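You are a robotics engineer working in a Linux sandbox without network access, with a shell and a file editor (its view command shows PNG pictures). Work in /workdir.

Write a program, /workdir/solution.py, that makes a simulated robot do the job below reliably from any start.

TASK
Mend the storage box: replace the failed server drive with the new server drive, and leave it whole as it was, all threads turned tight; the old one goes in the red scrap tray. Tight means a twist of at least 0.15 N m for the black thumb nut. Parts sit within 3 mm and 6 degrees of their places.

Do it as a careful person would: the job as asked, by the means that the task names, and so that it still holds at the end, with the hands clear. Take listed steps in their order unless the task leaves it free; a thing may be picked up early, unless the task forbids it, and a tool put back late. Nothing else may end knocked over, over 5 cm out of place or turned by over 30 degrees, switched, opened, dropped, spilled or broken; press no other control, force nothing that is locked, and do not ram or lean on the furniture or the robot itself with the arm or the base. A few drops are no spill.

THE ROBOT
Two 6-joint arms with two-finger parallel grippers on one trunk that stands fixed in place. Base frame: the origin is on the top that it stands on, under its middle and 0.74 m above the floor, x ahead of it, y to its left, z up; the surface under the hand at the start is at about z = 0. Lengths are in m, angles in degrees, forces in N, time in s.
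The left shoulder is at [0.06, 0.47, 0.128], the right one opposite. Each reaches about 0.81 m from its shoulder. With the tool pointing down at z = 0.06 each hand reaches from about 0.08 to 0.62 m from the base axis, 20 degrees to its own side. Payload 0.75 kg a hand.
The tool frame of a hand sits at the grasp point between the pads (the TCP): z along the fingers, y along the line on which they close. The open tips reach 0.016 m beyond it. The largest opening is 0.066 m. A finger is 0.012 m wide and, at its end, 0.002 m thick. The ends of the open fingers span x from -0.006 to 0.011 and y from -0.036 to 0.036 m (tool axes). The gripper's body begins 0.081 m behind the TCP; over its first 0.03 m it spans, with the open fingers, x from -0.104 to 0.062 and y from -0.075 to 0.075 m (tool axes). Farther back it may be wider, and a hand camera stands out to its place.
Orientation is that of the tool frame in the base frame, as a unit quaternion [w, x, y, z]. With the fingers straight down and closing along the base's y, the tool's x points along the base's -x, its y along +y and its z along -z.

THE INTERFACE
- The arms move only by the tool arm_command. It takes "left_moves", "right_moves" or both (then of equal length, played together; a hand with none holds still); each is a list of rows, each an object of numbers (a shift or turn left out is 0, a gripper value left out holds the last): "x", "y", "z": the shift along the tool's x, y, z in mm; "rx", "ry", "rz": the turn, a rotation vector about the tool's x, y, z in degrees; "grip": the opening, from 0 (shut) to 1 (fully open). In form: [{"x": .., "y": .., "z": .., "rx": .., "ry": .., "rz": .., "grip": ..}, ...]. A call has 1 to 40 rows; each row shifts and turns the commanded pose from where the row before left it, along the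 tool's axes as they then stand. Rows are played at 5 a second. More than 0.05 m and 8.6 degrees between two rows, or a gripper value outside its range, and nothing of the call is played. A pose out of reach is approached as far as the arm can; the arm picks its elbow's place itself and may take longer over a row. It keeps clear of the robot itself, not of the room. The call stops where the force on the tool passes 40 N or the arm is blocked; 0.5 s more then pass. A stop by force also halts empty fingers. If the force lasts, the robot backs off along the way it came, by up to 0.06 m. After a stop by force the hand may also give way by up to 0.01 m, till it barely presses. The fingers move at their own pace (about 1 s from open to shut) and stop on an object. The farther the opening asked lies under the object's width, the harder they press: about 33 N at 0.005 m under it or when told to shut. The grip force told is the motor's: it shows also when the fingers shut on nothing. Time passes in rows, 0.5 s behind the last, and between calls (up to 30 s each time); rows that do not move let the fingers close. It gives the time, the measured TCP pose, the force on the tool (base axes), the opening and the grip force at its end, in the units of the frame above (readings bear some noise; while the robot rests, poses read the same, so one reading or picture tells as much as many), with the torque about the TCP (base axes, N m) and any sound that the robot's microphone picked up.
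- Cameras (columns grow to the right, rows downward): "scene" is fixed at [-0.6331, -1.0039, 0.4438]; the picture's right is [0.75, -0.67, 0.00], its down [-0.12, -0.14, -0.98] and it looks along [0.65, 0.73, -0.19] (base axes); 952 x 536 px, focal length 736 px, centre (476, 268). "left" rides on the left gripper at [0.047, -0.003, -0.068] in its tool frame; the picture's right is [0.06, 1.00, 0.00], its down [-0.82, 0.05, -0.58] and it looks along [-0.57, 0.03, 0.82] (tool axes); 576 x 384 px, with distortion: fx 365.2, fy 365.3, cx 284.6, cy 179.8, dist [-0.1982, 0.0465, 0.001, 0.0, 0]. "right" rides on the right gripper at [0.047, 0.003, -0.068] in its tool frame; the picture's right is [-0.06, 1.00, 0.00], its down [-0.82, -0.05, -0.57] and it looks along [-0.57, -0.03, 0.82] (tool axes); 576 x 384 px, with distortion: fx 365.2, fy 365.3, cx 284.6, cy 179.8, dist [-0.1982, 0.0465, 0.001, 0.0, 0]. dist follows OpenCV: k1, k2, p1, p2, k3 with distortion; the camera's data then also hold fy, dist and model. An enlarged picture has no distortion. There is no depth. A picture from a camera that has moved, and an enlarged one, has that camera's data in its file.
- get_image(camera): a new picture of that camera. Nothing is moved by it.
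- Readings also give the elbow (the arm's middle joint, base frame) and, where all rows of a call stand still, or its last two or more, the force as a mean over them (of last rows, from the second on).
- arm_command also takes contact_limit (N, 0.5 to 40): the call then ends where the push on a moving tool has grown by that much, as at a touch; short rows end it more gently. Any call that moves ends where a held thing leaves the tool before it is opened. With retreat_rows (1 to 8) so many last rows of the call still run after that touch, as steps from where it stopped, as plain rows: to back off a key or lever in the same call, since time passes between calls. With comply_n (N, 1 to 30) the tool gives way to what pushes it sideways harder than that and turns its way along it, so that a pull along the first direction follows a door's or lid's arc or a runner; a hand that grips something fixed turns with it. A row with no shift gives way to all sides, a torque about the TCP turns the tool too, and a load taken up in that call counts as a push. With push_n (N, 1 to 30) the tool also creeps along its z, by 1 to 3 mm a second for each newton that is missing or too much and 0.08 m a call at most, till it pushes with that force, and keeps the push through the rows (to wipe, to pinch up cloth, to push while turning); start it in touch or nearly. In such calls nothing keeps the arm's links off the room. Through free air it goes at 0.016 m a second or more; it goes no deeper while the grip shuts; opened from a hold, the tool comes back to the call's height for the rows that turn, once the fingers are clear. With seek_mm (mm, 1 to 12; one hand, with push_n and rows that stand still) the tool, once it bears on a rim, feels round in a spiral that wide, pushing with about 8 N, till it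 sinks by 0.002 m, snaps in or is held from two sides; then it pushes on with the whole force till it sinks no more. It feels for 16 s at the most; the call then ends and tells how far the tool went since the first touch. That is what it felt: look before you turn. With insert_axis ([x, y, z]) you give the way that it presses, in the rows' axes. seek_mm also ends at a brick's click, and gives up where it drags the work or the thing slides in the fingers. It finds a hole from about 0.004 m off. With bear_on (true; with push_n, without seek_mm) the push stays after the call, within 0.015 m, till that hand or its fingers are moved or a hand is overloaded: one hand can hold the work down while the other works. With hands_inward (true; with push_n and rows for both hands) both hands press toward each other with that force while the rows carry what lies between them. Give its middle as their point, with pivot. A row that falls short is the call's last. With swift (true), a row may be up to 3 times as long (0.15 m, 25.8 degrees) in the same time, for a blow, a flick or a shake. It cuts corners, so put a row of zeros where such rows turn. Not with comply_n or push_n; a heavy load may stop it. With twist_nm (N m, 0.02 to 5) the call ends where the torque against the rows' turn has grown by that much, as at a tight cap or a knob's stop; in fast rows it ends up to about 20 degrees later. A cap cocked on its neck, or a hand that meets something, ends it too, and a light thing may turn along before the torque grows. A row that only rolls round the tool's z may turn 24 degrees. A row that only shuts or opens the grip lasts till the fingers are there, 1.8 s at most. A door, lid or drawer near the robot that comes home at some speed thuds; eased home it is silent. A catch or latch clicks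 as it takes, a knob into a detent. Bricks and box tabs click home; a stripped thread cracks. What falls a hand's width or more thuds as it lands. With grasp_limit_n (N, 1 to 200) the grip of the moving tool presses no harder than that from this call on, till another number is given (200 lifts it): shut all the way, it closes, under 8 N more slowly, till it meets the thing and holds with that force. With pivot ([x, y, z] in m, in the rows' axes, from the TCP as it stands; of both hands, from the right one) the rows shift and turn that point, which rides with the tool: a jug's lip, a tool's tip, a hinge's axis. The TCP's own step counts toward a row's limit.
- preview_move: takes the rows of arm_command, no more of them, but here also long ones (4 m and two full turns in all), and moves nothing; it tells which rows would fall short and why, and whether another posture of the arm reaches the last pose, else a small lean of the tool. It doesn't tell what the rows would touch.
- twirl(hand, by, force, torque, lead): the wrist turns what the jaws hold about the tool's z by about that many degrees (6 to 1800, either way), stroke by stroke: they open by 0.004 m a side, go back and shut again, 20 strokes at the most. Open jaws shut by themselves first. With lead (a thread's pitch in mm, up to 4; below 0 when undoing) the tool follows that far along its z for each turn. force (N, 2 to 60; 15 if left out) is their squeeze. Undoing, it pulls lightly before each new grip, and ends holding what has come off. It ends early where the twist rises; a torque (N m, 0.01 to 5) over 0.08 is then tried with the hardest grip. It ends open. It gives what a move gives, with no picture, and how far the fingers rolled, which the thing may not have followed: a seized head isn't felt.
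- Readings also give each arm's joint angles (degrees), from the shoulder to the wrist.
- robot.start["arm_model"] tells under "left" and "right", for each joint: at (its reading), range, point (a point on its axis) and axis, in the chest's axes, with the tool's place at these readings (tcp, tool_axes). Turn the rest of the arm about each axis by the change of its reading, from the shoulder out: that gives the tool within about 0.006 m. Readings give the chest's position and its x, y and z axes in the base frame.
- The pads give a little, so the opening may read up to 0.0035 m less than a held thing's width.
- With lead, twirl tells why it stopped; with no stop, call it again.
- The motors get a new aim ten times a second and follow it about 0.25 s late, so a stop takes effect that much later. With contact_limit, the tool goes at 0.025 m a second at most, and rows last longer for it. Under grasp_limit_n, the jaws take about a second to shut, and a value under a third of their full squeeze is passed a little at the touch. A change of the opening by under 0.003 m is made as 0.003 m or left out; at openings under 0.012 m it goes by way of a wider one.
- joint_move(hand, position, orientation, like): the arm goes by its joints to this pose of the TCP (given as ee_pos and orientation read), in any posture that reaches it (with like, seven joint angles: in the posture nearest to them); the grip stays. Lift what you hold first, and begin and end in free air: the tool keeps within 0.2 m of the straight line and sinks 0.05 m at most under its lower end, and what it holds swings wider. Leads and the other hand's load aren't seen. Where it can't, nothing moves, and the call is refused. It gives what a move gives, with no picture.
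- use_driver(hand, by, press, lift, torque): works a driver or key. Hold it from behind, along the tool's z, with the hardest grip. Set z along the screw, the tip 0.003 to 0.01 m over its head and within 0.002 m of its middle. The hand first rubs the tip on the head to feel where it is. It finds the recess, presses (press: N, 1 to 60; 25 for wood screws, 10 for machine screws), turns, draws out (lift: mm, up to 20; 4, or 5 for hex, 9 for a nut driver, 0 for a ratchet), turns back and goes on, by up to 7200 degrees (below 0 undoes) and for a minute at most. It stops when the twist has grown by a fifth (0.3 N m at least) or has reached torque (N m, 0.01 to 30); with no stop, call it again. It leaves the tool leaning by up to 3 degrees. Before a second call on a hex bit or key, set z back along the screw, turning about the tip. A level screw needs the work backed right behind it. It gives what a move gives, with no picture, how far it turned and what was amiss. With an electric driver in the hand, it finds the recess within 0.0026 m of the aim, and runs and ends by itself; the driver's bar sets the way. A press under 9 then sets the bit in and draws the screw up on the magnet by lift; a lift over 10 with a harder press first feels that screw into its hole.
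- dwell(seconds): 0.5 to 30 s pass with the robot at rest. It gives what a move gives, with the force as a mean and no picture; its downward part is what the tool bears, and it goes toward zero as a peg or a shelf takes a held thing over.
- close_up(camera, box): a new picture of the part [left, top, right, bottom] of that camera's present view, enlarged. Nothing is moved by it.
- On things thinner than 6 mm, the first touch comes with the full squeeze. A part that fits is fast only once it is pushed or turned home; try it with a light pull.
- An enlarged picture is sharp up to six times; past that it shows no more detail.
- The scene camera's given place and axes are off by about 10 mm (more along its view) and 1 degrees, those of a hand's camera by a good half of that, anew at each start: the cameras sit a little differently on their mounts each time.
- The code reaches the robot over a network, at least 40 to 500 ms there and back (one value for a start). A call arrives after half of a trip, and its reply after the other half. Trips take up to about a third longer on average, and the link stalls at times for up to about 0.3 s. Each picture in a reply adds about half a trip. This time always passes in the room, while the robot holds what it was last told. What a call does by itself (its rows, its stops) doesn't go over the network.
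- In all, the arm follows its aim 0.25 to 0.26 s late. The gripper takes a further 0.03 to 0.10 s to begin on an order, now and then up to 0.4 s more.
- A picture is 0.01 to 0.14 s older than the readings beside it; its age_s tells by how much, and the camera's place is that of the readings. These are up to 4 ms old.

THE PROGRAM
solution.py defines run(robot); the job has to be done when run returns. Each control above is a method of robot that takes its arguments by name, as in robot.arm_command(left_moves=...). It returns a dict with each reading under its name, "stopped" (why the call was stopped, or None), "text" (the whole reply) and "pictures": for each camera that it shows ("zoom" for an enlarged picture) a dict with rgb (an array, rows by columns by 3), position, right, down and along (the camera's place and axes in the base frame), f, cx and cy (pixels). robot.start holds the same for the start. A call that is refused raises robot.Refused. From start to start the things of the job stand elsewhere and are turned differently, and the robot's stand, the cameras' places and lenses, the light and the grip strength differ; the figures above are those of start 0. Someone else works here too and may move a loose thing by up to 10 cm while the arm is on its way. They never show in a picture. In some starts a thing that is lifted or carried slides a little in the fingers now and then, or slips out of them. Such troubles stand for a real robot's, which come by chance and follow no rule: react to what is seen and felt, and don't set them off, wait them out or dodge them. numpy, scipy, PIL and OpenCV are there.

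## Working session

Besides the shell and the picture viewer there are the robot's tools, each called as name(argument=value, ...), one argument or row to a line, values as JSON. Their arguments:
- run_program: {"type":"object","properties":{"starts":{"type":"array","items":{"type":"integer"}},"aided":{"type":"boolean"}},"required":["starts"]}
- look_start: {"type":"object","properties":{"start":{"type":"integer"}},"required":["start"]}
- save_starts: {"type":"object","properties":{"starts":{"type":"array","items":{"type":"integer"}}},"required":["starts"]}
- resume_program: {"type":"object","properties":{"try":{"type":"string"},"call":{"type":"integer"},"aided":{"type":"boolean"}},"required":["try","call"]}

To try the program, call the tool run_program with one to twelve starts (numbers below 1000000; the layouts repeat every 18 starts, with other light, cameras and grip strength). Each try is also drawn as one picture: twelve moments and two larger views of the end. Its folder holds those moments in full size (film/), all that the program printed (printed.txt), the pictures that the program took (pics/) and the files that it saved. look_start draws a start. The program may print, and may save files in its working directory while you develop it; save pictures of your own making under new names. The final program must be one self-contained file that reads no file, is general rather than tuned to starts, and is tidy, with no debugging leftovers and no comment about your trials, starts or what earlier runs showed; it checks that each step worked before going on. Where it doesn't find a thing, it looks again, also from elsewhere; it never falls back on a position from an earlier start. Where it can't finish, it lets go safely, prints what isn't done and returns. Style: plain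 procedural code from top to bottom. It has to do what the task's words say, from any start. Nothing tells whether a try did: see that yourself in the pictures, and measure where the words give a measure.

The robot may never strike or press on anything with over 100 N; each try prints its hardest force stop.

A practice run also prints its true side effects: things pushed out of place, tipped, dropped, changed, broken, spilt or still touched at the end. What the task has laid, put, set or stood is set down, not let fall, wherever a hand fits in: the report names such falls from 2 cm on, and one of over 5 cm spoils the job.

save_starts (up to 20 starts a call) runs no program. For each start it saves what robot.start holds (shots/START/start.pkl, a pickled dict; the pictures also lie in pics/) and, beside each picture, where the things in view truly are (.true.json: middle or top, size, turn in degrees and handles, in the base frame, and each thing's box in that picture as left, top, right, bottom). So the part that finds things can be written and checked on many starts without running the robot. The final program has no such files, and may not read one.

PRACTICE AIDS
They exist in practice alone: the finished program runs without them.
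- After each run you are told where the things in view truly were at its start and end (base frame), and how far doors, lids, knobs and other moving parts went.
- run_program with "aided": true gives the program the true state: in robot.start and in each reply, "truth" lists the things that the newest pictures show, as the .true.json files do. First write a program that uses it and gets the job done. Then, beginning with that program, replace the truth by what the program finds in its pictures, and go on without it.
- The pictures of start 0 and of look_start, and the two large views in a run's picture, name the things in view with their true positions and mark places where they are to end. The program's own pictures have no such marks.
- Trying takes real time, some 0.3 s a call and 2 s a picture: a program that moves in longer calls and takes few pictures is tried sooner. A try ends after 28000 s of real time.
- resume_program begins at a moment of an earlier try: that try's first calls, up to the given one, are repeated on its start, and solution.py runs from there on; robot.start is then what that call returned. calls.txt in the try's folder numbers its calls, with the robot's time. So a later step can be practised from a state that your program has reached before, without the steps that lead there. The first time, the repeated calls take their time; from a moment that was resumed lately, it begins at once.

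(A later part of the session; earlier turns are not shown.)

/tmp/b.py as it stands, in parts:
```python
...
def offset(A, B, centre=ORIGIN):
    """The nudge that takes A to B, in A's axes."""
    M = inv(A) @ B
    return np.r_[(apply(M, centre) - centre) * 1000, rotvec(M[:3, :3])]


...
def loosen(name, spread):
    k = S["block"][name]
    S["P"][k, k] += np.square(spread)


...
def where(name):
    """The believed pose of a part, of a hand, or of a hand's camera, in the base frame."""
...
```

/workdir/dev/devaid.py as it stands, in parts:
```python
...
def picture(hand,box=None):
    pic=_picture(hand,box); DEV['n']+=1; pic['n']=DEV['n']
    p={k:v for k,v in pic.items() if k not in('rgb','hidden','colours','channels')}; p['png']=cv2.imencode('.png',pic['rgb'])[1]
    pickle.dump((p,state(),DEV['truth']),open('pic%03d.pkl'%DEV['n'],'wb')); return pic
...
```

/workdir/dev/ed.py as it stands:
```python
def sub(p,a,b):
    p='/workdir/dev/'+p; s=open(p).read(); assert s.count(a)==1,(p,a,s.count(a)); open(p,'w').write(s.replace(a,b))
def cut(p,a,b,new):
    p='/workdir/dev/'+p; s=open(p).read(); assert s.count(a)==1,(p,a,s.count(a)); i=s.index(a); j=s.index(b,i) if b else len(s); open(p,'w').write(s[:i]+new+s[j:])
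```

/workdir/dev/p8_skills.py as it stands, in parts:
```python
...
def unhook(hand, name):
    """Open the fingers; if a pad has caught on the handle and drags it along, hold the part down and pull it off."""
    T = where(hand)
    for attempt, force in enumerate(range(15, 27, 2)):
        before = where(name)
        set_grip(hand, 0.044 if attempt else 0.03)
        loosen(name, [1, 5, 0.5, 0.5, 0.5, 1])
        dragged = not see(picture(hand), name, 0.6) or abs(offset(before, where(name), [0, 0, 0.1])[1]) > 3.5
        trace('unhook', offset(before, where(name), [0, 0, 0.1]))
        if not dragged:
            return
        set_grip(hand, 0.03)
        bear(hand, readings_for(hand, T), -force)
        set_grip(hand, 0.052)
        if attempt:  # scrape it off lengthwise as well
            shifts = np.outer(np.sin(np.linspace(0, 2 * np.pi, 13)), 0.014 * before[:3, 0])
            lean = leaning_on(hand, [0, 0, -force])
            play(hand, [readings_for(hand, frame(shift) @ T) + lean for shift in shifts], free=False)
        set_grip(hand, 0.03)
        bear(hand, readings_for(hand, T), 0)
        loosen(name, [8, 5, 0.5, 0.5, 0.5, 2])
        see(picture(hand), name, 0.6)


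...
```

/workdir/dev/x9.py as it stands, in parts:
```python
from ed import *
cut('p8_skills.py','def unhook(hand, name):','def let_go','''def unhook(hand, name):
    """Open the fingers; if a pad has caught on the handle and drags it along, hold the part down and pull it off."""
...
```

```bash
cd /workdir/dev; python3 - <<'E'
from ed import sub
sub('p8_skills.py','''        dragged = not see(picture(hand), name, 0.6) or abs(offset(before, where(name), [0, 0, 0.1])[1]) > 3.5''','''        dragged = not see(picture(hand), name, 0.75) or abs(offset(before, where(name), [0, 0, 0.1])[1]) > 3.5''')
sub('p8_skills.py','''        loosen(name, [8, 5, 0.5, 0.5, 0.5, 2])
        see(picture(hand), name, 0.6)
''','''        loosen(name, [4, 5, 0.5, 0.5, 0.5, 2])
        see(picture(hand), name, 0.75)
''')
E
cat ../runs/075_start203/printed.txt | cut -c1-300; ls ../runs/075_start203 ../runs/075_start203/film; wc -l ../runs/075_start203/calls.txt; grep -v "arm_command$\|get_image$\|close_up$" ../runs/075_start203/calls.txt | head; cat t_last.py; sed -n 430,708p p8_skills.py; cat p9_job.py
```

```text
Trouble: the left arm was stopped: stopped in row 1 (left hand): the force on the tool passed its limit at 40 N (the readings are from after the stop); the commanded pose is now the measured one
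The box is mended.
../runs/075_start203:
calls.txt
film
film.png
pics
printed.txt
solution.py

../runs/075_start203/film:
00_0s.png
01_40s.png
02_106s.png
03_178s.png
04_255s.png
05_395s.png
06_546s.png
07_837s.png
08_983s.png
09_1155s.png
10_1425s.png
11_1599s.png
780 ../runs/075_start203/calls.txt
# last hand picture of each try of a run: t_last.py PREFIX
import sys,glob,cv2,numpy as np
ims=[]
for d in sorted(glob.glob('/workdir/runs/%s_*'%sys.argv[1])):
    fs=sorted((f for f in glob.glob(d+'/pics/*.png') if 'scene' not in f),key=lambda f:int(f.split('/')[-1].split('_')[0]))
    im=cv2.resize(cv2.imread(fs[-1]),(384,256),interpolation=cv2.INTER_AREA); cv2.putText(im,d.split('start')[-1],(5,18),0,.6,(0,255,255),2); ims.append(im)
ims+=[ims[0]*0]*(-len(ims)%4)
cv2.imwrite('/workdir/pics/a.png',np.vstack([np.hstack(ims[i:i+4]) for i in range(0,len(ims),4)]))
    """How far a part lies from its seat."""
    return offset(seat_of(name), where(name))


def feel_about(hand, T, force, width):
    """Lean on what lies under the tool pose T and rub to and fro, so that a hole finds its rod."""
    out = unit((T[:3, 3] - shoulder(hand)) * [1, 1, 0])
    side, lean = np.cross([0, 0, 1], out), leaning_on(hand, [0, 0, -force])
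    path = [readings_for(hand, T), readings_for(hand, T) + lean]
    for k in range(1, 33):
        shift = min(1, k / 8) * np.sin(k * np.pi / 2) * out + np.interp(k, [0, 8, 24, 32], [0, 1, -1, 0]) * side
        path.append(readings_for(hand, frame(width * shift) @ T) + lean)
    play(hand, path, free=False)


# ---------------------------------------------------------------- the steps of the job

def take_off(name):
    """Lift the hood, the fan bridge or the clamp bar off the rods and lay it on the table."""
    if S["parts"][name]["owner"] != "chassis":
        return locate(name)
    hand, _ = fetch(name, tuple)
    lay_aside(hand, name)


def put_on(name):
    """Thread the clamp bar, the fan bridge or the hood onto the rods and let it down to its seat."""
    hand, _ = fetch(name, lambda: [seat_of(name)])
    tips = ON_RODS[name]

    def over(height):
        return carrying(name, seat_of(name, height))

    travel(hand, over(GRIP[name]["lift"]))
    lookers, earlier = watch(hand, name, 1), []
    check_hold(name, lookers)
    settle(hand, lambda: over(GRIP[name]["lift"]), [2, 2, 5, 1, 1, 0.7], tries=4)
    for attempt in range(6):
        line(hand, over(tips + 0.005), 6, free=False)
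        lookers = watch(hand, name, 1, earlier) if earlier else lookers
        earlier.append(where(OTHER[hand] + " camera")[:3, 3])
        check_hold(name, lookers)
        settle(hand, lambda: over(tips + 0.003), [0.8, 0.8, 1.5, 0.6, 0.4, 0.3], tries=6)
        feel_about(hand, over(tips), 2.5 + 0.3 * attempt, 0.002 + 0.0006 * attempt)
        bear(hand, readings_for(hand, over(tips - 0.003)), -2.5)
        check_hold(name, lookers)
        if holes_of(name)[:, 2].max() < ROD_TIP - 0.0015:
            break
    else:
        line(hand, over(GRIP[name]["lift"]), 6, free=False)
        park(OTHER[hand])
        raise Trouble("the %s doesn't go onto the rods" % name)
    for _ in range(4):
        line(hand, over(-0.001), 3, free=False, contact_limit=12)
        if off_seat(name)[2] < 4:
            break
        feel_about(hand, over(off_seat(name)[2] / 1000), 1.5, 0.001)
    let_go(hand, name, "chassis")
    confirm_seat(name, lookers)


def looks_seated(name, pics):
    """Measure a part and the box, each by itself, and tell whether the part lies on its seat."""
    hand_to(name, None, [1, 1, 2, 1, 1, 0.5])
    loosen("chassis", [1, 1, 0, 0, 0, 0.4])
    seen = [(see(pic, "chassis"), see(pic, name, 0.6))[1] for pic in pics]
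    hand_to(name, "chassis", FIXED)
    trace('seat', off_seat(name))
    return any(seen) and (np.abs(off_seat(name)) < [6, 6, 3, 2, 1.5, 3]).all()


def confirm_seat(name, lookers):
    """Check that a part has come all the way down, where rods or guides centre it; from then on it counts as seated."""
    pics = [picture(looker) for looker in lookers]
    further = (looks_seated(name, look_at(hand, name, pics)) for hand in nearer_hands("chassis"))
    if not looks_seated(name, pics) and not any(further):
        raise Trouble("the %s isn't in its place" % name)
    absorb("chassis", name, ORIGIN, S["seat"][name], np.diag([1, 1, 1, 1, 1, 4.0]))
    put(name, S["seat"][name], SEATED, "chassis")


def grip_nut(hand, name, turn):
    """Turn the open fingers back round a nut, till the wrist stands at turn, centre them on it and shut them."""
    def grasp():
        return upright(hand, apply(where(name), [0, 0, GRIP[name]["height"]]), turn)

    set_grip(hand, 0.036)
    roll(hand, S[hand]["q"][5] * SIDE[hand] - readings_for(hand, grasp())[5] * SIDE[hand])
    glance(hand, name, 0.5)
    settle(hand, grasp, [0.8, 0.8, 1, 0.6, 0.6, 6], tries=5)
    close_on(hand, name)


def turn_nut(hand, name, turn, pause=0):
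    torque = roll(hand, turn, pause)
    part = S["parts"][name]
    part["pose"] = raised(part["pose"], -PITCH * turn / 360)
    part["pose"][2, 3] = np.clip(part["pose"][2, 3], 0.151, 0.156)
    return torque


def comes_off(hand):
    """Pull lightly at a nut, again and again; one that its thread still holds is left as it was."""
    start, q = where(hand), S[hand]["q"]
    for force in (2, 2, 3, 3, 3):
        rise = gap(where(hand), start)[2] / 1000
        play(hand, [readings_for(hand, raised(start, rise + 0.0015)) + leaning_on(hand, [0, 0, force])], free=False)
        trace('pull', force, gap(where(hand), start)[:3], S["reply"][hand + "_contact_force"])
        if gap(where(hand), start)[2] > 3.5:
            return True
    play(hand, [q], free=False)
    return False


def reach_for_nut(name, turn):
    """Bring a hand round a nut that is on its rod; gives that hand."""
    choice = choose_grasp(name, where(name))
    locate(name, choice and choice[0])
    choice = choose_grasp(name, where(name))
    if not choice:
        raise Trouble("the %s is out of reach" % name)
    grasp = upright(choice[0], apply(where(name), [0, 0, GRIP[name]["height"]]), turn)
    reach_for(choice[0], name, inv(where(name)) @ grasp)
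    return choice[0]


def unscrew(name):
    """Undo a thumb nut and lay it on the table."""
    if S["parts"][name]["owner"] != "chassis":
        return locate(name)
    hand = reach_for_nut(name, -STROKE / 2)
    for _ in range(16):
        grip_nut(hand, name, -STROKE / 2)
        turn_nut(hand, name, -STROKE)
        if S["parts"][name]["pose"][2, 3] > 0.1545 and holding(hand, name) and comes_off(hand):
            break
    else:
        raise Trouble("the %s doesn't come off" % name)
    put(name, inv(raised(downward(ORIGIN, 0), GRIP[name]["height"])), [1, 0.3, 1, 0.5, 0.5, 0], hand)
    line(hand, raised(where(hand), GRIP[name]["lift"]), 5)
    lay_aside(hand, name)


def start_nut(name):
    """Set a thumb nut on its rod and turn it till the thread holds it; gives the hand that is still on it."""
    hand, _ = fetch(name, lambda: [seat_of(name) @ flat(0, 0, yaw) for yaw in range(0, 360, 60)])

    def over(height):
        T = upright(hand, seat_of(name, 0.006 + height)[:3, 3], STROKE / 2)
        return frame(-T[:3, :3] @ (inv(where(hand)) @ where(name))[:3, 3]) @ T

    travel(hand, over(0.02))
    for attempt in range(5):
        check_hold(name, [hand])
        held = inv(where(hand)) @ where(name)
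        if np.linalg.norm(held[:2, 3]) > 0.003 or held[2, 2] > -np.cos(np.radians(5)):
            raise Trouble("the %s sits askew in the fingers" % name)
        line(hand, over(0.004), 5)
        settle(hand, lambda: over(0.003), [0.6, 0.6, 1.5, 0.6, 0.6, 6], tries=6)
        line(hand, over(0), free=False)
        play(hand, [readings_for(hand, over(-0.0005)) + leaning_on(hand, [0, 0, -3])], free=False)
        trace('nut down', off_seat(name), S["reply"][hand + "_contact_force"])
        if attempt:
            feel_about(hand, over(-0.0005), 3, 0.001 + 0.0005 * attempt)
        roll(hand, STROKE)
        if not comes_off(hand):
            put(name, raised(S["seat"][name], 0.0045), SEATED, "chassis")
            return hand
        line(hand, raised(where(hand), 0.012), 5)
        swing(hand, [over(0.015)])
    S["fallen"][name] = GRIP[name]["width"]  # to be looked over: it may be upside down
    raise Trouble("the %s doesn't take the thread" % name)


def screw_on(name):
    """Put a thumb nut on its rod and turn it till the twist has risen enough over that of the free thread."""
    hand = reach_for_nut(name, STROKE / 2) if S["parts"][name]["owner"] == "chassis" else start_nut(name)
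    running, enough, rises = S["running"].setdefault((hand, name), []), TIGHT, [0, 0]
    for _ in range(16):
        grip_nut(hand, name, STROKE / 2)
        turned, peak = 0, 0
        while turned < STROKE:
            step = 10 if max(rises[-4:]) > 0.07 else 100 if S["parts"][name]["pose"][2, 3] > 0.1522 else 30
            step = min(step, STROKE - turned)
            twist, turned = turn_nut(hand, name, step, 2), turned + step
            running += [min(twist, 0.15)] * (len(running) < 12)
            rises.append(twist - np.median(running))
            peak = max(peak, rises[-1])
            trace('twist %s %d %d %.2f %.2f w %.4f' % (name, _, turned, twist, rises[-1], S[hand]["width"]))
            if sorted(rises)[-3] > enough:  # single readings are noisy
                set_grip(hand, GRIP[name]["opening"])
                line(hand, raised(where(hand), 0.04), 8)
                return confirm_seat(name, [hand])
            if S[hand]["width"] < 0.0207 or peak > max(0.15, rises[-1] + 0.12):  # the fingers slide: grip anew
                enough = max(enough - 0.015, 0.18)
                break
    raise Trouble("the %s doesn't get tight" % name)


def find_failed_drive():
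    """Tell the bay of the drive with the red stripe, and which way the drives' labels face."""
    pics, stripe = [], [[0, y, 0.1] for y in np.linspace(-0.025, 0.025, 9)]
    for hand in nearer_hands("chassis") * 3:
        for pic in look_at(hand, "chassis", pics, 20 * bool(pics)):
            see(pic, "chassis")
            pics.append(dict(pic, eye=inv(where(hand + " camera"))))
        red = [count_colour(pics, apply(where(bay), stripe), "red")[1].sum() for bay in BAYS]
        label = label_votes(BAYS[-1], 1, pics) - label_votes(BAYS[0], -1, pics)
        trace('red', red, 'label', label)
        if sorted(red)[-1] > 6 + 2 * sorted(red)[-2] and abs(label) > 0.9:
            break
    else:
        raise Trouble("the failed drive can't be told from the others")
    for bay in BAYS:
        S["seat"][bay] = SEAT[bay] @ flat(0, 0, 180 * (label < 0))
        put(bay, S["seat"][bay], SEATED, "chassis")
    bay = BAYS[int(np.argmax(red))]
    del S["parts"][bay]
    S["seat"]["old drive"] = S["seat"]["new drive"] = S["seat"][bay]
    put("old drive", S["seat"][bay], SEATED, "chassis")


def tray_spots():
    return [where("tray") @ flat(x, y, yaw, 0.004)
            for x, y in ((0, 0), (-0.02, -0.035), (-0.02, 0.035), (0.02, -0.035), (0.02, 0.035))
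            for yaw in range(0, 360, 45)]


def scrap_old_drive():
    """Pull the failed drive and stand it in the tray."""
    locate("tray")
    if in_tray("old drive", where("old drive")):
        return
    hand, spot = fetch("old drive", tray_spots)
    spot = inv(where("tray")) @ spot
    travel(hand, carrying("old drive", where("tray") @ raised(spot, 0.05)))
    if not see(picture(hand), "tray", 0.6):
        raise Trouble("the tray isn't where it was")
    set_down(hand, "old drive", where("tray") @ spot)


def fit_new_drive():
    """Slide the new drive into the empty bay and press it home."""
    name = "new drive"
    hand, _ = fetch(name, lambda: [seat_of(name)])

    def over(height):
        return carrying(name, seat_of(name, height))

    travel(hand, over(GRIP[name]["lift"]))
    lookers = watch(hand, name, 0)
    heights = [GRIP[name]["lift"], 0.065]
    for attempt in range(5):
        for height in heights:
            line(hand, over(height), 8, free=False)
            check_hold(name, lookers)
            settle(hand, lambda: over(height), [1, 1, 4, 0.7, 0.7, 1], [0, 0, 0.1], tries=5)
        S["heard"] = ""
        line(hand, over(0.002), 5, free=False, contact_limit=12)
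        if off_seat(name)[2] > 6:
            feel_about(hand, over(off_seat(name)[2] / 1000), 4, 0.003 + 0.0007 * attempt)
            line(hand, over(0.002), 5, free=False, contact_limit=12 + 2 * attempt)
        if off_seat(name)[2] < 6:
            break
        heights = [off_seat(name)[2] / 1000 + 0.006]
    else:
        line(hand, over(GRIP[name]["lift"]), 6, free=False)
        raise Trouble("the new drive doesn't go into its bay")
    for force in (12, 18, 24, 30, 35, 40, 45):
        stopped = bear(hand, readings_for(hand, over(0)), -force)
        trace('push', force, off_seat(name), S["reply"][hand + "_contact_force"], S["heard"])
        if S["heard"] or stopped:
            break
    snapped = bool(S["heard"])
    bear(hand, readings_for(hand, over(0)), 0)
    let_go(hand, name, "chassis")
    confirm_seat(name, lookers)
    if not snapped:
        raise Trouble("the new drive hasn't snapped home")


def get_ready():
    """Raise the hands, and learn how each camera sees its own fingers."""
    for hand in SIDE:
        line(hand, raised(where(hand), max(0.32 - where(hand)[2, 3], 0.005)))
        swing(hand, [rest_pose(hand)])
    for hand in SIDE:
        for opening in (0.03, FULL_OPENING):
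            set_grip(hand, opening)
            pic = picture(hand)
            see_fingers(pic)
        if pic["rgb"].std() < 5:
            raise Trouble("the %s camera shows nothing" % hand)
        S[hand]["lens"] = dict(pic, hidden=finger_mask(pic, pic["eye"] @ where(hand), FULL_OPENING))
        S[hand]["black"] = np.median(pic["rgb"][S[hand]["lens"]["hidden"] > 0], 0).astype(np.float32)


def find_things():
    """Find the box, the tray and the new drive, and map what else stands on the table."""
    put("chassis", flat(9, 9, -90), FIXED)
    for name in ("hood",) + NUTS:
        put(name, SEAT[name], SEATED, "chassis")
    pics, missing = [], {"chassis": 0, "tray": 0, "new drive": 0.004}
    for shift in (0, 0.04, -0.04):
        pics += survey(shift)
        missing = {name: foot for name, foot in missing.items() if not identify(name, pics, (foot,))}
        if not missing:
            break
    else:
        raise Trouble("can't find: " + ", ".join(missing))
    S["survey"] = pics[:]
    put("holder", raised(where("new drive"), -0.004), FIXED)
    S["heights"] = survey_heights(pics, {"chassis": 0.04, "tray": 0.02, "holder": 0.03})
    find_label(pics)
    close = []
    for hand in ["left"] * 3 + ["right"] * 3:
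        for pic in look_at(hand, "chassis", close):
            see(pic, "chassis", 0.7)
            close.append(pic)


def uncover(*names):
    for name in names:
        put(name, SEAT[name], SEATED, "chassis")


def free_hands():
    """Set down whatever a hand still holds, and draw both hands back."""
    for hand in sorted(SIDE, key=lambda hand: len(riders(hand))):
        for name in riders(hand):
            lay_aside(hand, name)
        if S[hand]["width"] < 0.06:
            set_grip(hand, S[hand]["width"] + 0.008)
        park(hand)


def let_down():
    """As a last resort, lower what a hand holds till it rests on something, and let go there."""
    for hand in SIDE:
        for name in riders(hand):
            height = apply(where(name), corners_of(name))[:, 2].min()
            line(hand, raised(where(hand), -height), 5, free=False, contact_limit=12)
            let_go(hand, name)


STEPS = [("getting ready", get_ready), ("finding the things", find_things),
         ("undoing the left nut", unscrew, "left nut"), ("undoing the right nut", unscrew, "right nut"),
         ("taking off the hood", take_off, "hood"), ("", uncover, "bridge", "bar", *BAYS),
         ("taking off the fan bridge", take_off, "bridge"), ("taking off the clamp bar", take_off, "bar"),
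         ("finding the failed drive", find_failed_drive), ("scrapping the failed drive", scrap_old_drive),
         ("fitting the new drive", fit_new_drive), ("putting on the clamp bar", put_on, "bar"),
         ("putting on the fan bridge", put_on, "bridge"), ("putting on the hood", put_on, "hood"),
         ("tightening the left nut", screw_on, "left nut"), ("tightening the right nut", screw_on, "right nut"),
         ("drawing back the hands", free_hands)]


def carry_out(step, *args):
    """Do a step, starting it over with free hands after a trouble; tells whether it got done."""
    for again in range(6):
        try:
            if again:
                free_hands()
                for name in list(S["fallen"]):
                    recover(name)
                    del S["fallen"][name]
                    if name == "new drive" and not S["parts"][name]["owner"]:
                        find_label([])
            step(*args)
            return True
        except Exception as trouble:  # a refused call, or a picture that makes no sense, is met in the same way
            print("Trouble:", trouble)
    return False


def give_up(steps):
    """Leave things safe, and tell what isn't done."""
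    for way_out in (free_hands, let_down, free_hands):
        try:
            way_out()
        except Exception as trouble:
            print("Trouble:", trouble)
    print("Not done:", ", ".join(title for title, *_ in steps if title))


def run(robot):
    begin(robot)
    for k, (_, step, *args) in enumerate(STEPS):
        if not carry_out(step, *args):
            return give_up(STEPS[k:])
    print("The box is mended.")
```

View /workdir/runs/075_start203/film.png

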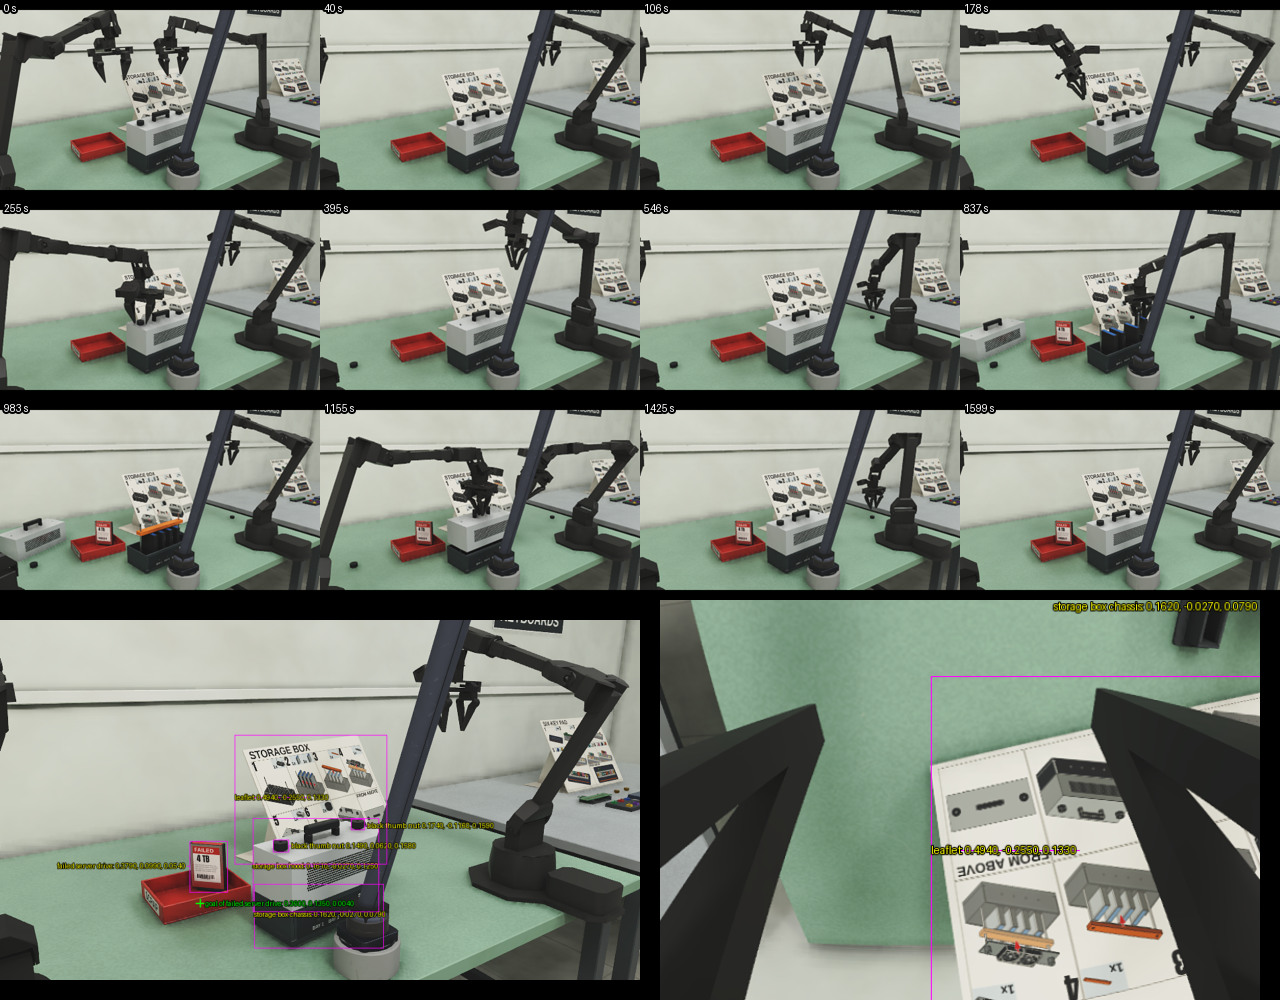

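```bash
cd /workdir/runs; grep -l "passed its limit" 0[5-7]*/trace.txt | head -30; echo; grep -h "passed its limit\|force on the tool" 06[019]*/trace.txt 07[02]*/trace.txt | cut -c1-170 | head -30; cat 075_start203/pics/$(ls 075_start203/pics | grep json | sed -n 100p) | head -c 700
```

```text
052_start82/trace.txt
052_start85/trace.txt
061_start124/trace.txt
061_start126/trace.txt
063_start126/trace.txt

   [320 STOPPED] stopped in row 8 (right hand): the force on the tool changed by as much as was asked; the commanded pose now lies on the row's line, as far along as the 
   [320 arm_command] stopped in row 8 (right hand): the force on the tool changed by as much as was asked; the commanded pose now lies on the row's line, as far along as 
  = line right (310 -561 17 y-120 t0) -> stopped in row 8 (right hand): the force on the tool changed by as much as was asked; the commanded pose now lies on the row's li
   [374 STOPPED] stopped in row 6 (left hand): the force on the tool changed by as much as was asked; the commanded pose now lies on the row's line, as far along as the t
   [374 arm_command] stopped in row 6 (left hand): the force on the tool changed by as much as was asked; the commanded pose now lies on the row's line, as far along as t
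  = line left (334 341 99 y-179 t1) -> stopped in row 6 (left hand): the force on the tool changed by as much as was asked; the commanded pose now lies on the row's line,
  [445 STOPPED] stopped in row 15 (left hand): the force on the tool changed by as much as was asked; the commanded pose now lies on the row's line, as far along as the t
  [445 arm_command] stopped in row 15 (left hand): the force on the tool changed by as much as was asked; the commanded pose now lies on the row's line, as far along as t
 = line left (117 205 137 y98 t1) -> stopped in row 15 (left hand): the force on the tool changed by as much as was asked; the commanded pose now lies on the row's line, 
  [479 STOPPED] stopped in row 13 (left hand): the force on the tool changed by as much as was asked; the commanded pose now lies on the row's line, as far along as the t
  [479 arm_command] stopped in row 13 (left hand): the force on the tool changed by as much as was asked; the commanded pose now lies on the row's line, as far along as t
 = line left (118 205 151 y98 t0) -> stopped in row 13 (left hand): the force on the tool changed by as much as was asked; the commanded pose now lies on the row's line, 
   [385 STOPPED] stopped in row 6 (left hand): the force on the tool changed by as much as was asked; the commanded pose now lies on the row's line, as far along as the t
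   [385 arm_command] stopped in row 6 (left hand): the force on the tool changed by as much as was asked; the commanded pose now lies on the row's line, as far along as t
  = line left (198 245 97 y180 t9) -> stopped in row 6 (left hand): the force on the tool changed by as much as was asked; the commanded pose now lies on the row's line, 
   [184 STOPPED] stopped in row 6 (left hand): the force on the tool changed by as much as was asked; the commanded pose now lies on the row's line, as far along as the t
   [184 arm_command] stopped in row 6 (left hand): the force on the tool changed by as much as was asked; the commanded pose now lies on the row's line, as far along as t
  = line left (349 360 17 y180 t0) -> stopped in row 6 (left hand): the force on the tool changed by as much as was asked; the commanded pose now lies on the row's line, 
   [303 STOPPED] stopped in row 8 (left hand): the force on the tool changed by as much as was asked; the commanded pose now lies on the row's line, as far along as the t
   [303 arm_command] stopped in row 8 (left hand): the force on the tool changed by as much as was asked; the commanded pose now lies on the row's line, as far along as t
  = line left (512 337 101 y-60 t10) -> stopped in row 8 (left hand): the force on the tool changed by as much as was asked; the commanded pose now lies on the row's line
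   [332 STOPPED] stopped in row 7 (left hand): the force on the tool changed by as much as was asked; the commanded pose now lies on the row's line, as far along as the t
   [332 arm_command] stopped in row 7 (left hand): the force on the tool changed by as much as was asked; the commanded pose now lies on the row's line, as far along as t
  = line left (351 620 19 y180 t0) -> stopped in row 7 (left hand): the force on the tool changed by as much as was asked; the commanded pose now lies on the row's line, 
   [355 STOPPED] stopped in row 8 (left hand): the force on the tool changed by as much as was asked; the commanded pose now lies on the row's line, as far along as the t
   [355 arm_command] stopped in row 8 (left hand): the force on the tool changed by as much as was asked; the commanded pose now lies on the row's line, as far along as t
  = line left (189 240 17 y-150 t0) -> stopped in row 8 (left hand): the force on the tool changed by as much as was asked; the commanded pose now lies on the row's line,
      [433 STOPPED] stopped in row 8 (left hand): the force on the tool changed by as much as was asked; the commanded pose now lies on the row's line, as far along as th
      [433 arm_command] stopped in row 8 (left hand): the force on the tool changed by as much as was asked; the commanded pose now lies on the row's line, as far along a
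     = line left (123 80 68 y-37 t59) -> stopped in row 8 (left hand): the force on the tool changed by as much as was asked; the commanded pose now lies on the row's lin
{"position": [0.2098, -0.1879, 0.2168], "right": [0.0781, 0.9963, 0.0359], "down": [0.8009, -0.0842, 0.5927], "along": [0.5935, -0.0176, -0.8046], "f": 365.2, "cx": 284.6, "cy": 179.8, "fy": 365.3, "dist": [-0.1982, 0.0465, 0.001, 0.0, 0], "model": "radial", "age_s": 0.105}
```

```bash
cd /workdir/dev; cat snap.sh; sed -n '/^def job/,/^def [a-z_]*(/p' devaid.py; cat t_sum.py; ./snap.sh
```

```text
#!/bin/bash
# freezes the dev code and points solution.py at it; $1 = extra python line(s) put into run()
D=/workdir/snaps/$(date +%d%H%M%S); mkdir -p $D; cp /workdir/dev/p[0-9]_*.py /workdir/dev/devaid.py $D/
sed "s#/workdir/dev/#$D/#g" /workdir/dev/core.py > $D/core.py
cat > /workdir/solution.py <<EOT
import sys; sys.path.insert(0,'$D')
from core import *
import core
def run(robot):
    ${1:-job(Spy(robot))}
EOT
echo $D
# summary of runs: troubles, stops, wiggles, twists, worst truth errors
import sys,re,glob
for d in sorted(sum([glob.glob('/workdir/runs/%s*'%a) for a in sys.argv[1:]],[])):
    try: L=open(d+'/trace.txt').read().split('\n')
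    except Exception: continue
    out=[]; st=None; feels={}; tw={}; push=[]; stops=[]; rej=0
    for l in L:
        m=re.search(r'==== STEP (\d+)',l)
        if m: st=int(m.group(1))
        if 'feel_about' in l: feels[st]=feels.get(st,0)+1
        if re.match(r'\s*twist',l): a=l.split(); tw.setdefault(st,[]).append('%s:%s:%s'%(a[3],a[4],a[6]))
        if re.match(r'\s*push',l): push.append(l.split()[1])
        if 'STOPPED' in l and 'changed by as much' not in l: stops.append('s%d %s'%(st,re.sub(r'stopped in row|; the comm.*','',l.strip())[:90]))
        if 'TROUBLE' in l: out.append('s%d %s'%(st,l.strip()[8:70]))
    print(d.split('/')[-1],'feels',{k:v for k,v in feels.items() if v>1 or k>13},'push',push[-1:],'tw',[' '.join(v[-3:]) for v in tw.values()])
    for s in stops+out: print('     ',s)
/workdir/snaps/30023454
```

run_program(
  starts=[203,201,172,173,174,175,176,177,178,179,180,181],
  aided=true,
)

```text
start 203: the program ran to its end; ended at 1519 s after 755 calls; force stops 0; side effects: none; picture: runs/082_start203/film.png
truly, at the start (base frame, m): storage box chassis middle [0.161, -0.027, 0.079], turned -82.0 degrees; storage box hood middle [0.161, -0.027, 0.125], turned -82.0 degrees; new server drive middle [0.258, -0.195, 0.054], turned -90.0 degrees; black thumb nut middle [0.148, 0.062, 0.158], turned -82.0 degrees; black thumb nut middle [0.174, -0.116, 0.158], turned -82.0 degrees; scrap tray top [0.36, 0.135, 0.004], turned -180.0 degrees; leaflet middle [0.494, -0.255, 0.133], turned -76.0 degrees; red scrap tray middle [0.36, 0.135, 0.018], turned -180.0 degrees
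truly, at the end (base frame, m): storage box chassis middle [0.161, -0.027, 0.079], turned -82.0 degrees; storage box hood middle [0.16, -0.028, 0.125], turned -82.0 degrees; black thumb nut middle [0.148, 0.063, 0.158], turned -42.0 degrees; black thumb nut middle [0.174, -0.116, 0.159], turned -165.0 degrees; failed server drive middle [0.378, 0.098, 0.054], turned 135.0 degrees; scrap tray top [0.36, 0.134, 0.004], turned -180.0 degrees; leaflet middle [0.494, -0.255, 0.133], turned -76.0 degrees
The box is mended.

start 201: the program ran to its end; ended at 1525 s after 750 calls; force stops 0; side effects: none; picture: runs/082_start201/film.png
truly, at the start (base frame, m): storage box chassis middle [0.113, 0.199, 0.079], turned -82.0 degrees; storage box hood middle [0.113, 0.199, 0.125], turned -82.0 degrees; new server drive middle [0.258, -0.045, 0.054], turned -90.0 degrees; black thumb nut middle [0.1, 0.288, 0.158], turned -82.0 degrees; black thumb nut middle [0.125, 0.11, 0.158], turned -82.0 degrees; scrap tray top [0.33, 0.337, 0.004], turned -89.0 degrees; red scrap tray middle [0.33, 0.337, 0.018], turned -89.0 degrees; leaflet middle [0.461, -0.166, 0.133], turned -75.0 degrees
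truly, at the end (base frame, m): storage box chassis middle [0.113, 0.199, 0.079], turned -82.0 degrees; storage box hood middle [0.112, 0.199, 0.125], turned -82.0 degrees; black thumb nut middle [0.1, 0.288, 0.158], turned -62.0 degrees; black thumb nut middle [0.125, 0.11, 0.159], turned 170.0 degrees; failed server drive middle [0.328, 0.338, 0.054], turned -89.0 degrees; scrap tray top [0.331, 0.336, 0.004], turned -89.0 degrees; red scrap tray middle [0.331, 0.336, 0.018], turned -89.0 degrees; leaflet middle [0.461, -0.166, 0.133], turned -75.0 degrees
The box is mended.

start 172: the program ran to its end; ended at 1658 s after 779 calls; force stops 0; side effects: none; picture: runs/082_start172/film.png
truly, at the start (base frame, m): storage box chassis middle [0.186, -0.027, 0.079], turned -88.0 degrees; storage box hood middle [0.186, -0.027, 0.125], turned -88.0 degrees; new server drive middle [0.108, -0.295, 0.054], turned -90.0 degrees; black thumb nut middle [0.182, 0.063, 0.158], turned -88.0 degrees; black thumb nut middle [0.19, -0.117, 0.158], turned -88.0 degrees; red scrap tray middle [0.143, 0.195, 0.018], turned -90.0 degrees; leaflet middle [0.316, -0.486, 0.133], turned -84.0 degrees
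truly, at the end (base frame, m): storage box chassis middle [0.187, -0.03, 0.079], turned -90.0 degrees; storage box hood middle [0.187, -0.031, 0.125], turned -90.0 degrees; black thumb nut middle [0.188, 0.06, 0.158], turned -49.0 degrees; black thumb nut middle [0.187, -0.12, 0.158], turned 134.0 degrees; failed server drive middle [0.142, 0.193, 0.054], turned -90.0 degrees; leaflet middle [0.316, -0.486, 0.133], turned -84.0 degrees; red scrap tray middle [0.143, 0.195, 0.018], turned -90.0 degrees
The box is mended.

start 173: the program ran to its end; ended at 1489 s after 756 calls; force stops 0; side effects: none; picture: runs/082_start173/film.png
truly, at the start (base frame, m): storage box chassis middle [0.153, -0.178, 0.079], turned -48.0 degrees; storage box hood middle [0.153, -0.178, 0.125], turned -48.0 degrees; new server drive middle [0.158, -0.345, 0.054], turned -90.0 degrees; black thumb nut middle [0.092, -0.112, 0.158], turned -48.0 degrees; black thumb nut middle [0.213, -0.245, 0.158], turned -48.0 degrees; leaflet middle [0.544, -0.352, 0.133], turned -104.0 degrees
truly, at the end (base frame, m): storage box chassis middle [0.15, -0.181, 0.079], turned -48.0 degrees; storage box hood middle [0.149, -0.182, 0.125], turned -48.0 degrees; black thumb nut middle [0.09, -0.114, 0.158], turned -21.0 degrees; black thumb nut middle [0.21, -0.248, 0.159], turned -127.0 degrees; failed server drive middle [0.157, 0.127, 0.054], turned 0.0 degrees; leaflet middle [0.544, -0.352, 0.133], turned -104.0 degrees; red scrap tray middle [0.193, 0.145, 0.018], turned -90.0 degrees
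The box is mended.

start 174: the program ran to its end; ended at 1596 s after 804 calls; force stops 0; side effects: none; picture: runs/082_start174/film.png
truly, at the start (base frame, m): storage box chassis middle [0.183, -0.048, 0.079], turned -67.0 degrees; storage box hood middle [0.183, -0.048, 0.125], turned -67.0 degrees; new server drive middle [0.258, -0.245, 0.054], turned -90.0 degrees; black thumb nut middle [0.148, 0.035, 0.158], turned -67.0 degrees; black thumb nut middle [0.218, -0.131, 0.158], turned -67.0 degrees; scrap tray top [0.293, 0.245, 0.004], turned -90.0 degrees; red scrap tray middle [0.293, 0.245, 0.018], turned -90.0 degrees; leaflet middle [0.509, -0.315, 0.133], turned -98.0 degrees
truly, at the end (base frame, m): storage box chassis middle [0.182, -0.048, 0.079], turned -68.0 degrees; storage box hood middle [0.181, -0.048, 0.125], turned -68.0 degrees; black thumb nut middle [0.148, 0.036, 0.158], turned -49.0 degrees; failed server drive middle [0.294, 0.244, 0.054], turned -90.0 degrees; scrap tray top [0.293, 0.245, 0.004], turned -90.0 degrees; leaflet middle [0.509, -0.315, 0.133], turned -98.0 degrees; red scrap tray middle [0.293, 0.245, 0.018], turned -90.0 degrees
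step 12 #480 Trouble: the bridge isn't where it was
The box is mended.

start 175: the program ran to its end; ended at 1525 s after 836 calls; force stops 0; side effects: none; picture: runs/082_start175/film.png
truly, at the start (base frame, m): storage box chassis middle [0.279, -0.038, 0.079], turned -116.0 degrees; storage box hood middle [0.279, -0.038, 0.125], turned -116.0 degrees; new server drive middle [0.208, -0.195, 0.054], turned -90.0 degrees; black thumb nut middle [0.318, 0.043, 0.158], turned -116.0 degrees; black thumb nut middle [0.24, -0.119, 0.158], turned -116.0 degrees; scrap tray top [0.265, 0.187, 0.004], turned 82.0 degrees; red scrap tray middle [0.265, 0.187, 0.018], turned 82.0 degrees; leaflet middle [0.589, -0.172, 0.133], turned -86.0 degrees
truly, at the end (base frame, m): storage box chassis middle [0.278, -0.036, 0.079], turned -115.0 degrees; storage box hood middle [0.278, -0.036, 0.125], turned -115.0 degrees; black thumb nut middle [0.316, 0.046, 0.158], turned -142.0 degrees; black thumb nut middle [0.24, -0.118, 0.159], turned -170.0 degrees; failed server drive middle [0.263, 0.187, 0.054], turned -98.0 degrees; scrap tray top [0.265, 0.187, 0.004], turned 81.0 degrees; red scrap tray middle [0.265, 0.187, 0.018], turned 81.0 degrees
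The box is mended.

start 176: the program ran to its end; ended at 1563 s after 749 calls; force stops 0; side effects: none; picture: runs/082_start176/film.png
truly, at the start (base frame, m): storage box chassis middle [0.278, -0.048, 0.079], turned -98.0 degrees; storage box hood middle [0.278, -0.048, 0.125], turned -98.0 degrees; new server drive middle [0.158, -0.195, 0.054], turned -90.0 degrees; black thumb nut middle [0.291, 0.041, 0.158], turned -98.0 degrees; black thumb nut middle [0.266, -0.137, 0.158], turned -98.0 degrees; scrap tray top [0.237, 0.192, 0.004], turned 2.0 degrees; red scrap tray middle [0.237, 0.192, 0.018], turned 2.0 degrees; leaflet middle [0.548, -0.227, 0.133], turned -106.0 degrees
truly, at the end (base frame, m): storage box chassis middle [0.278, -0.048, 0.079], turned -98.0 degrees; storage box hood middle [0.277, -0.048, 0.125], turned -98.0 degrees; black thumb nut middle [0.29, 0.042, 0.158], turned -62.0 degrees; black thumb nut middle [0.265, -0.137, 0.159], turned -167.0 degrees; failed server drive middle [0.219, 0.156, 0.054], turned 2.0 degrees; scrap tray top [0.237, 0.193, 0.004], turned 2.0 degrees; red scrap tray middle [0.237, 0.193, 0.018], turned 2.0 degrees; leaflet middle [0.548, -0.227, 0.133], turned -106.0 degrees
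The box is mended.

start 177: the program ran to its end; ended at 1401 s after 734 calls; force stops 0; side effects: none; picture: runs/082_start177/film.png
truly, at the start (base frame, m): storage box chassis middle [0.224, -0.052, 0.079], turned -116.0 degrees; storage box hood middle [0.224, -0.052, 0.125], turned -116.0 degrees; new server drive middle [0.258, -0.245, 0.054], turned -90.0 degrees; black thumb nut middle [0.263, 0.029, 0.158], turned -116.0 degrees; black thumb nut middle [0.185, -0.133, 0.158], turned -116.0 degrees; scrap tray top [0.293, 0.245, 0.004], turned -90.0 degrees; red scrap tray middle [0.293, 0.245, 0.018], turned -90.0 degrees; leaflet middle [0.538, -0.4, 0.133], turned -104.0 degrees
truly, at the end (base frame, m): storage box chassis middle [0.224, -0.052, 0.079], turned -115.0 degrees; storage box hood middle [0.223, -0.053, 0.125], turned -116.0 degrees; black thumb nut middle [0.263, 0.029, 0.158], turned -105.0 degrees; black thumb nut middle [0.186, -0.134, 0.158], turned 116.0 degrees; failed server drive middle [0.293, 0.243, 0.054], turned -90.0 degrees; scrap tray top [0.294, 0.245, 0.004], turned -90.0 degrees; leaflet middle [0.538, -0.4, 0.133], turned -104.0 degrees; red scrap tray middle [0.294, 0.245, 0.018], turned -90.0 degrees
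The box is mended.

start 178: the program ran to its end; ended at 1622 s after 804 calls; force stops 0; side effects: none; picture: runs/082_start178/film.png
truly, at the start (base frame, m): storage box chassis middle [0.276, -0.109, 0.079], turned -123.0 degrees; storage box hood middle [0.276, -0.109, 0.125], turned -123.0 degrees; new server drive middle [0.208, -0.345, 0.054], turned -90.0 degrees; black thumb nut middle [0.325, -0.033, 0.158], turned -123.0 degrees; black thumb nut middle [0.227, -0.185, 0.158], turned -123.0 degrees; scrap tray top [0.243, 0.145, 0.004], turned -90.0 degrees; leaflet middle [0.589, -0.359, 0.133], turned -84.0 degrees
truly, at the end (base frame, m): storage box chassis middle [0.278, -0.112, 0.079], turned -125.0 degrees; storage box hood middle [0.277, -0.113, 0.125], turned -125.0 degrees; black thumb nut middle [0.226, -0.186, 0.158], turned 125.0 degrees; failed server drive middle [0.208, 0.123, 0.054], turned 0.0 degrees; scrap tray top [0.243, 0.146, 0.004], turned -90.0 degrees; leaflet middle [0.589, -0.359, 0.133], turned -84.0 degrees; red scrap tray middle [0.243, 0.146, 0.018], turned -90.0 degrees
The box is mended.

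start 179: the program ran to its end; ended at 1502 s after 803 calls; force stops 0; side effects: none; picture: runs/082_start179/film.png
truly, at the start (base frame, m): storage box chassis middle [0.193, -0.048, 0.079], turned -111.0 degrees; storage box hood middle [0.193, -0.048, 0.125], turned -111.0 degrees; new server drive middle [0.108, -0.245, 0.054], turned -90.0 degrees; black thumb nut middle [0.225, 0.036, 0.158], turned -111.0 degrees; black thumb nut middle [0.161, -0.132, 0.158], turned -111.0 degrees; scrap tray top [0.143, 0.245, 0.004], turned -90.0 degrees; leaflet middle [0.453, -0.325, 0.133], turned -99.0 degrees; red scrap tray middle [0.143, 0.245, 0.018], turned -90.0 degrees
truly, at the end (base frame, m): storage box chassis middle [0.192, -0.049, 0.079], turned -111.0 degrees; storage box hood middle [0.191, -0.048, 0.125], turned -111.0 degrees; black thumb nut middle [0.224, 0.035, 0.158], turned -124.0 degrees; black thumb nut middle [0.159, -0.133, 0.159], turned 152.0 degrees; failed server drive middle [0.141, 0.245, 0.054], turned -45.0 degrees; scrap tray top [0.143, 0.245, 0.004], turned -90.0 degrees; leaflet middle [0.453, -0.325, 0.133], turned -99.0 degrees; red scrap tray middle [0.143, 0.245, 0.018], turned -90.0 degrees
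step 14 #574 Trouble: the left nut isn't where it was
The box is mended.

start 180: the program ran to its end; ended at 1597 s after 858 calls; force stops 0; side effects: none; picture: runs/082_start180/film.png
truly, at the start (base frame, m): storage box chassis middle [0.154, 0.017, 0.079], turned -76.0 degrees; storage box hood middle [0.154, 0.017, 0.125], turned -76.0 degrees; new server drive middle [0.158, -0.245, 0.054], turned -90.0 degrees; black thumb nut middle [0.132, 0.105, 0.158], turned -76.0 degrees; black thumb nut middle [0.176, -0.07, 0.158], turned -76.0 degrees; red scrap tray middle [0.193, 0.245, 0.018], turned -90.0 degrees; leaflet middle [0.457, -0.28, 0.133], turned -93.0 degrees
truly, at the end (base frame, m): storage box chassis middle [0.155, 0.017, 0.079], turned -76.0 degrees; storage box hood middle [0.154, 0.016, 0.125], turned -76.0 degrees; black thumb nut middle [0.132, 0.105, 0.158], turned -52.0 degrees; black thumb nut middle [0.177, -0.07, 0.158], turned 108.0 degrees; failed server drive middle [0.192, 0.242, 0.054], turned -90.0 degrees; scrap tray top [0.193, 0.245, 0.004], turned -90.0 degrees; leaflet middle [0.457, -0.28, 0.133], turned -93.0 degrees; red scrap tray middle [0.193, 0.245, 0.018], turned -90.0 degrees
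step 14 #608 Trouble: the left nut sits askew in the fingers
The box is mended.

start 181: the program ran to its end; ended at 1603 s after 835 calls; force stops 0; side effects: none; picture: runs/082_start181/film.png
truly, at the start (base frame, m): storage box chassis middle [0.199, -0.046, 0.079], turned -81.0 degrees; storage box hood middle [0.199, -0.046, 0.125], turned -81.0 degrees; new server drive middle [0.158, -0.245, 0.054], turned -90.0 degrees; black thumb nut middle [0.185, 0.043, 0.158], turned -81.0 degrees; black thumb nut middle [0.212, -0.135, 0.158], turned -81.0 degrees; leaflet middle [0.51, -0.297, 0.133], turned -104.0 degrees; red scrap tray middle [0.193, 0.245, 0.018], turned -90.0 degrees
truly, at the end (base frame, m): storage box chassis middle [0.198, -0.047, 0.079], turned -82.0 degrees; storage box hood middle [0.197, -0.047, 0.125], turned -82.0 degrees; black thumb nut middle [0.185, 0.042, 0.158], turned -76.0 degrees; black thumb nut middle [0.211, -0.136, 0.159], turned -177.0 degrees; failed server drive middle [0.194, 0.245, 0.054], turned -90.0 degrees; scrap tray top [0.193, 0.245, 0.004], turned -90.0 degrees; leaflet middle [0.51, -0.297, 0.133], turned -104.0 degrees; red scrap tray middle [0.193, 0.245, 0.018], turned -90.0 degrees
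The box is mended.
```

```bash
cd /workdir/dev; export OMP_NUM_THREADS=1 OPENBLAS_NUM_THREADS=1; python3 t_sum.py 082 | cut -c1-230; for d in ../runs/082_*; do echo -n "$(basename $d): "; grep -h "^ *unhook" $d/trace.txt | sed 's/[][]/ /g' | awk '{printf "%s ", $3}'; echo; done; python3 t_last.py 082
```

```text
082_start172 feels {12: 2, 15: 1} push ['18'] tw ['6:270:0.27 6:280:0.32 6:290:0.34', '7:10:0.08 7:20:0.26 7:30:0.44']
082_start173 feels {} push ['24'] tw ['6:280:0.18 6:290:0.37 6:300:0.34', '6:20:0.18 6:30:-0.01 7:10:0.28']
082_start174 feels {15: 1} push ['18'] tw ['6:300:0.37 7:10:0.20 7:20:0.36', '6:10:0.10 6:20:0.24 6:30:0.24']
      s12 the bridge isn't where it was ['put_on', 'g', 'fetch', 'g', 'p
082_start175 feels {11: 3} push ['30'] tw ['8:30:0.29 8:40:0.31 8:50:0.35', '6:20:0.22 6:30:0.01 7:10:0.29']
082_start176 feels {} push ['12'] tw ['6:250:0.35 6:260:0.29 6:270:0.38', '6:20:0.13 6:30:0.12 6:40:0.28']
082_start177 feels {} push ['18'] tw ['6:250:0.24 6:260:0.27 6:270:0.28', '7:30:0.23 7:40:0.39 7:50:0.46']
082_start178 feels {15: 1} push ['30'] tw ['6:280:0.27 6:290:0.32 6:300:0.40', '6:40:0.03 7:10:0.28 7:20:0.29']
082_start179 feels {12: 2} push ['24'] tw ['6:270:0.29 6:280:0.33 6:290:0.28', '6:30:0.26 6:40:0.25 6:50:0.29']
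      s14 the left nut isn't where it was ['screw_on', 'g', 'start_nut',
082_start180 feels {13: 4} push ['30'] tw ['7:40:-0.07 8:10:0.38 8:20:0.26', '6:80:0.12 7:10:0.59 7:20:0.43']
      s14 the left nut sits askew in the fingers ['screw_on', 'g', 'star
082_start181 feels {13: 3} push ['18'] tw ['6:300:0.22 7:10:0.25 7:20:0.34', '6:40:0.19 6:50:0.29 6:60:0.27']
082_start201 feels {} push ['18'] tw ['7:10:0.03 7:20:0.21 7:30:0.43', '6:40:0.25 6:50:0.28 6:60:0.31']
082_start203 feels {} push ['12'] tw ['6:270:0.32 6:280:0.31 6:290:0.38', '6:20:0.22 6:30:-0.01 7:10:0.27']
082_start172: 0.1 
082_start173: -8. -0.4 
082_start174: -0.1 
082_start175: -7.9 -6.8 10.4 -0. -0. -0. 
082_start176: -0.3 
082_start177: 0.1 
082_start178: 0.1 
082_start179: 7.7 0.4 
082_start180: -0.2 
082_start181: 0.7 
082_start201: 7.3 0.3 
082_start203: 0. 0.1 
```

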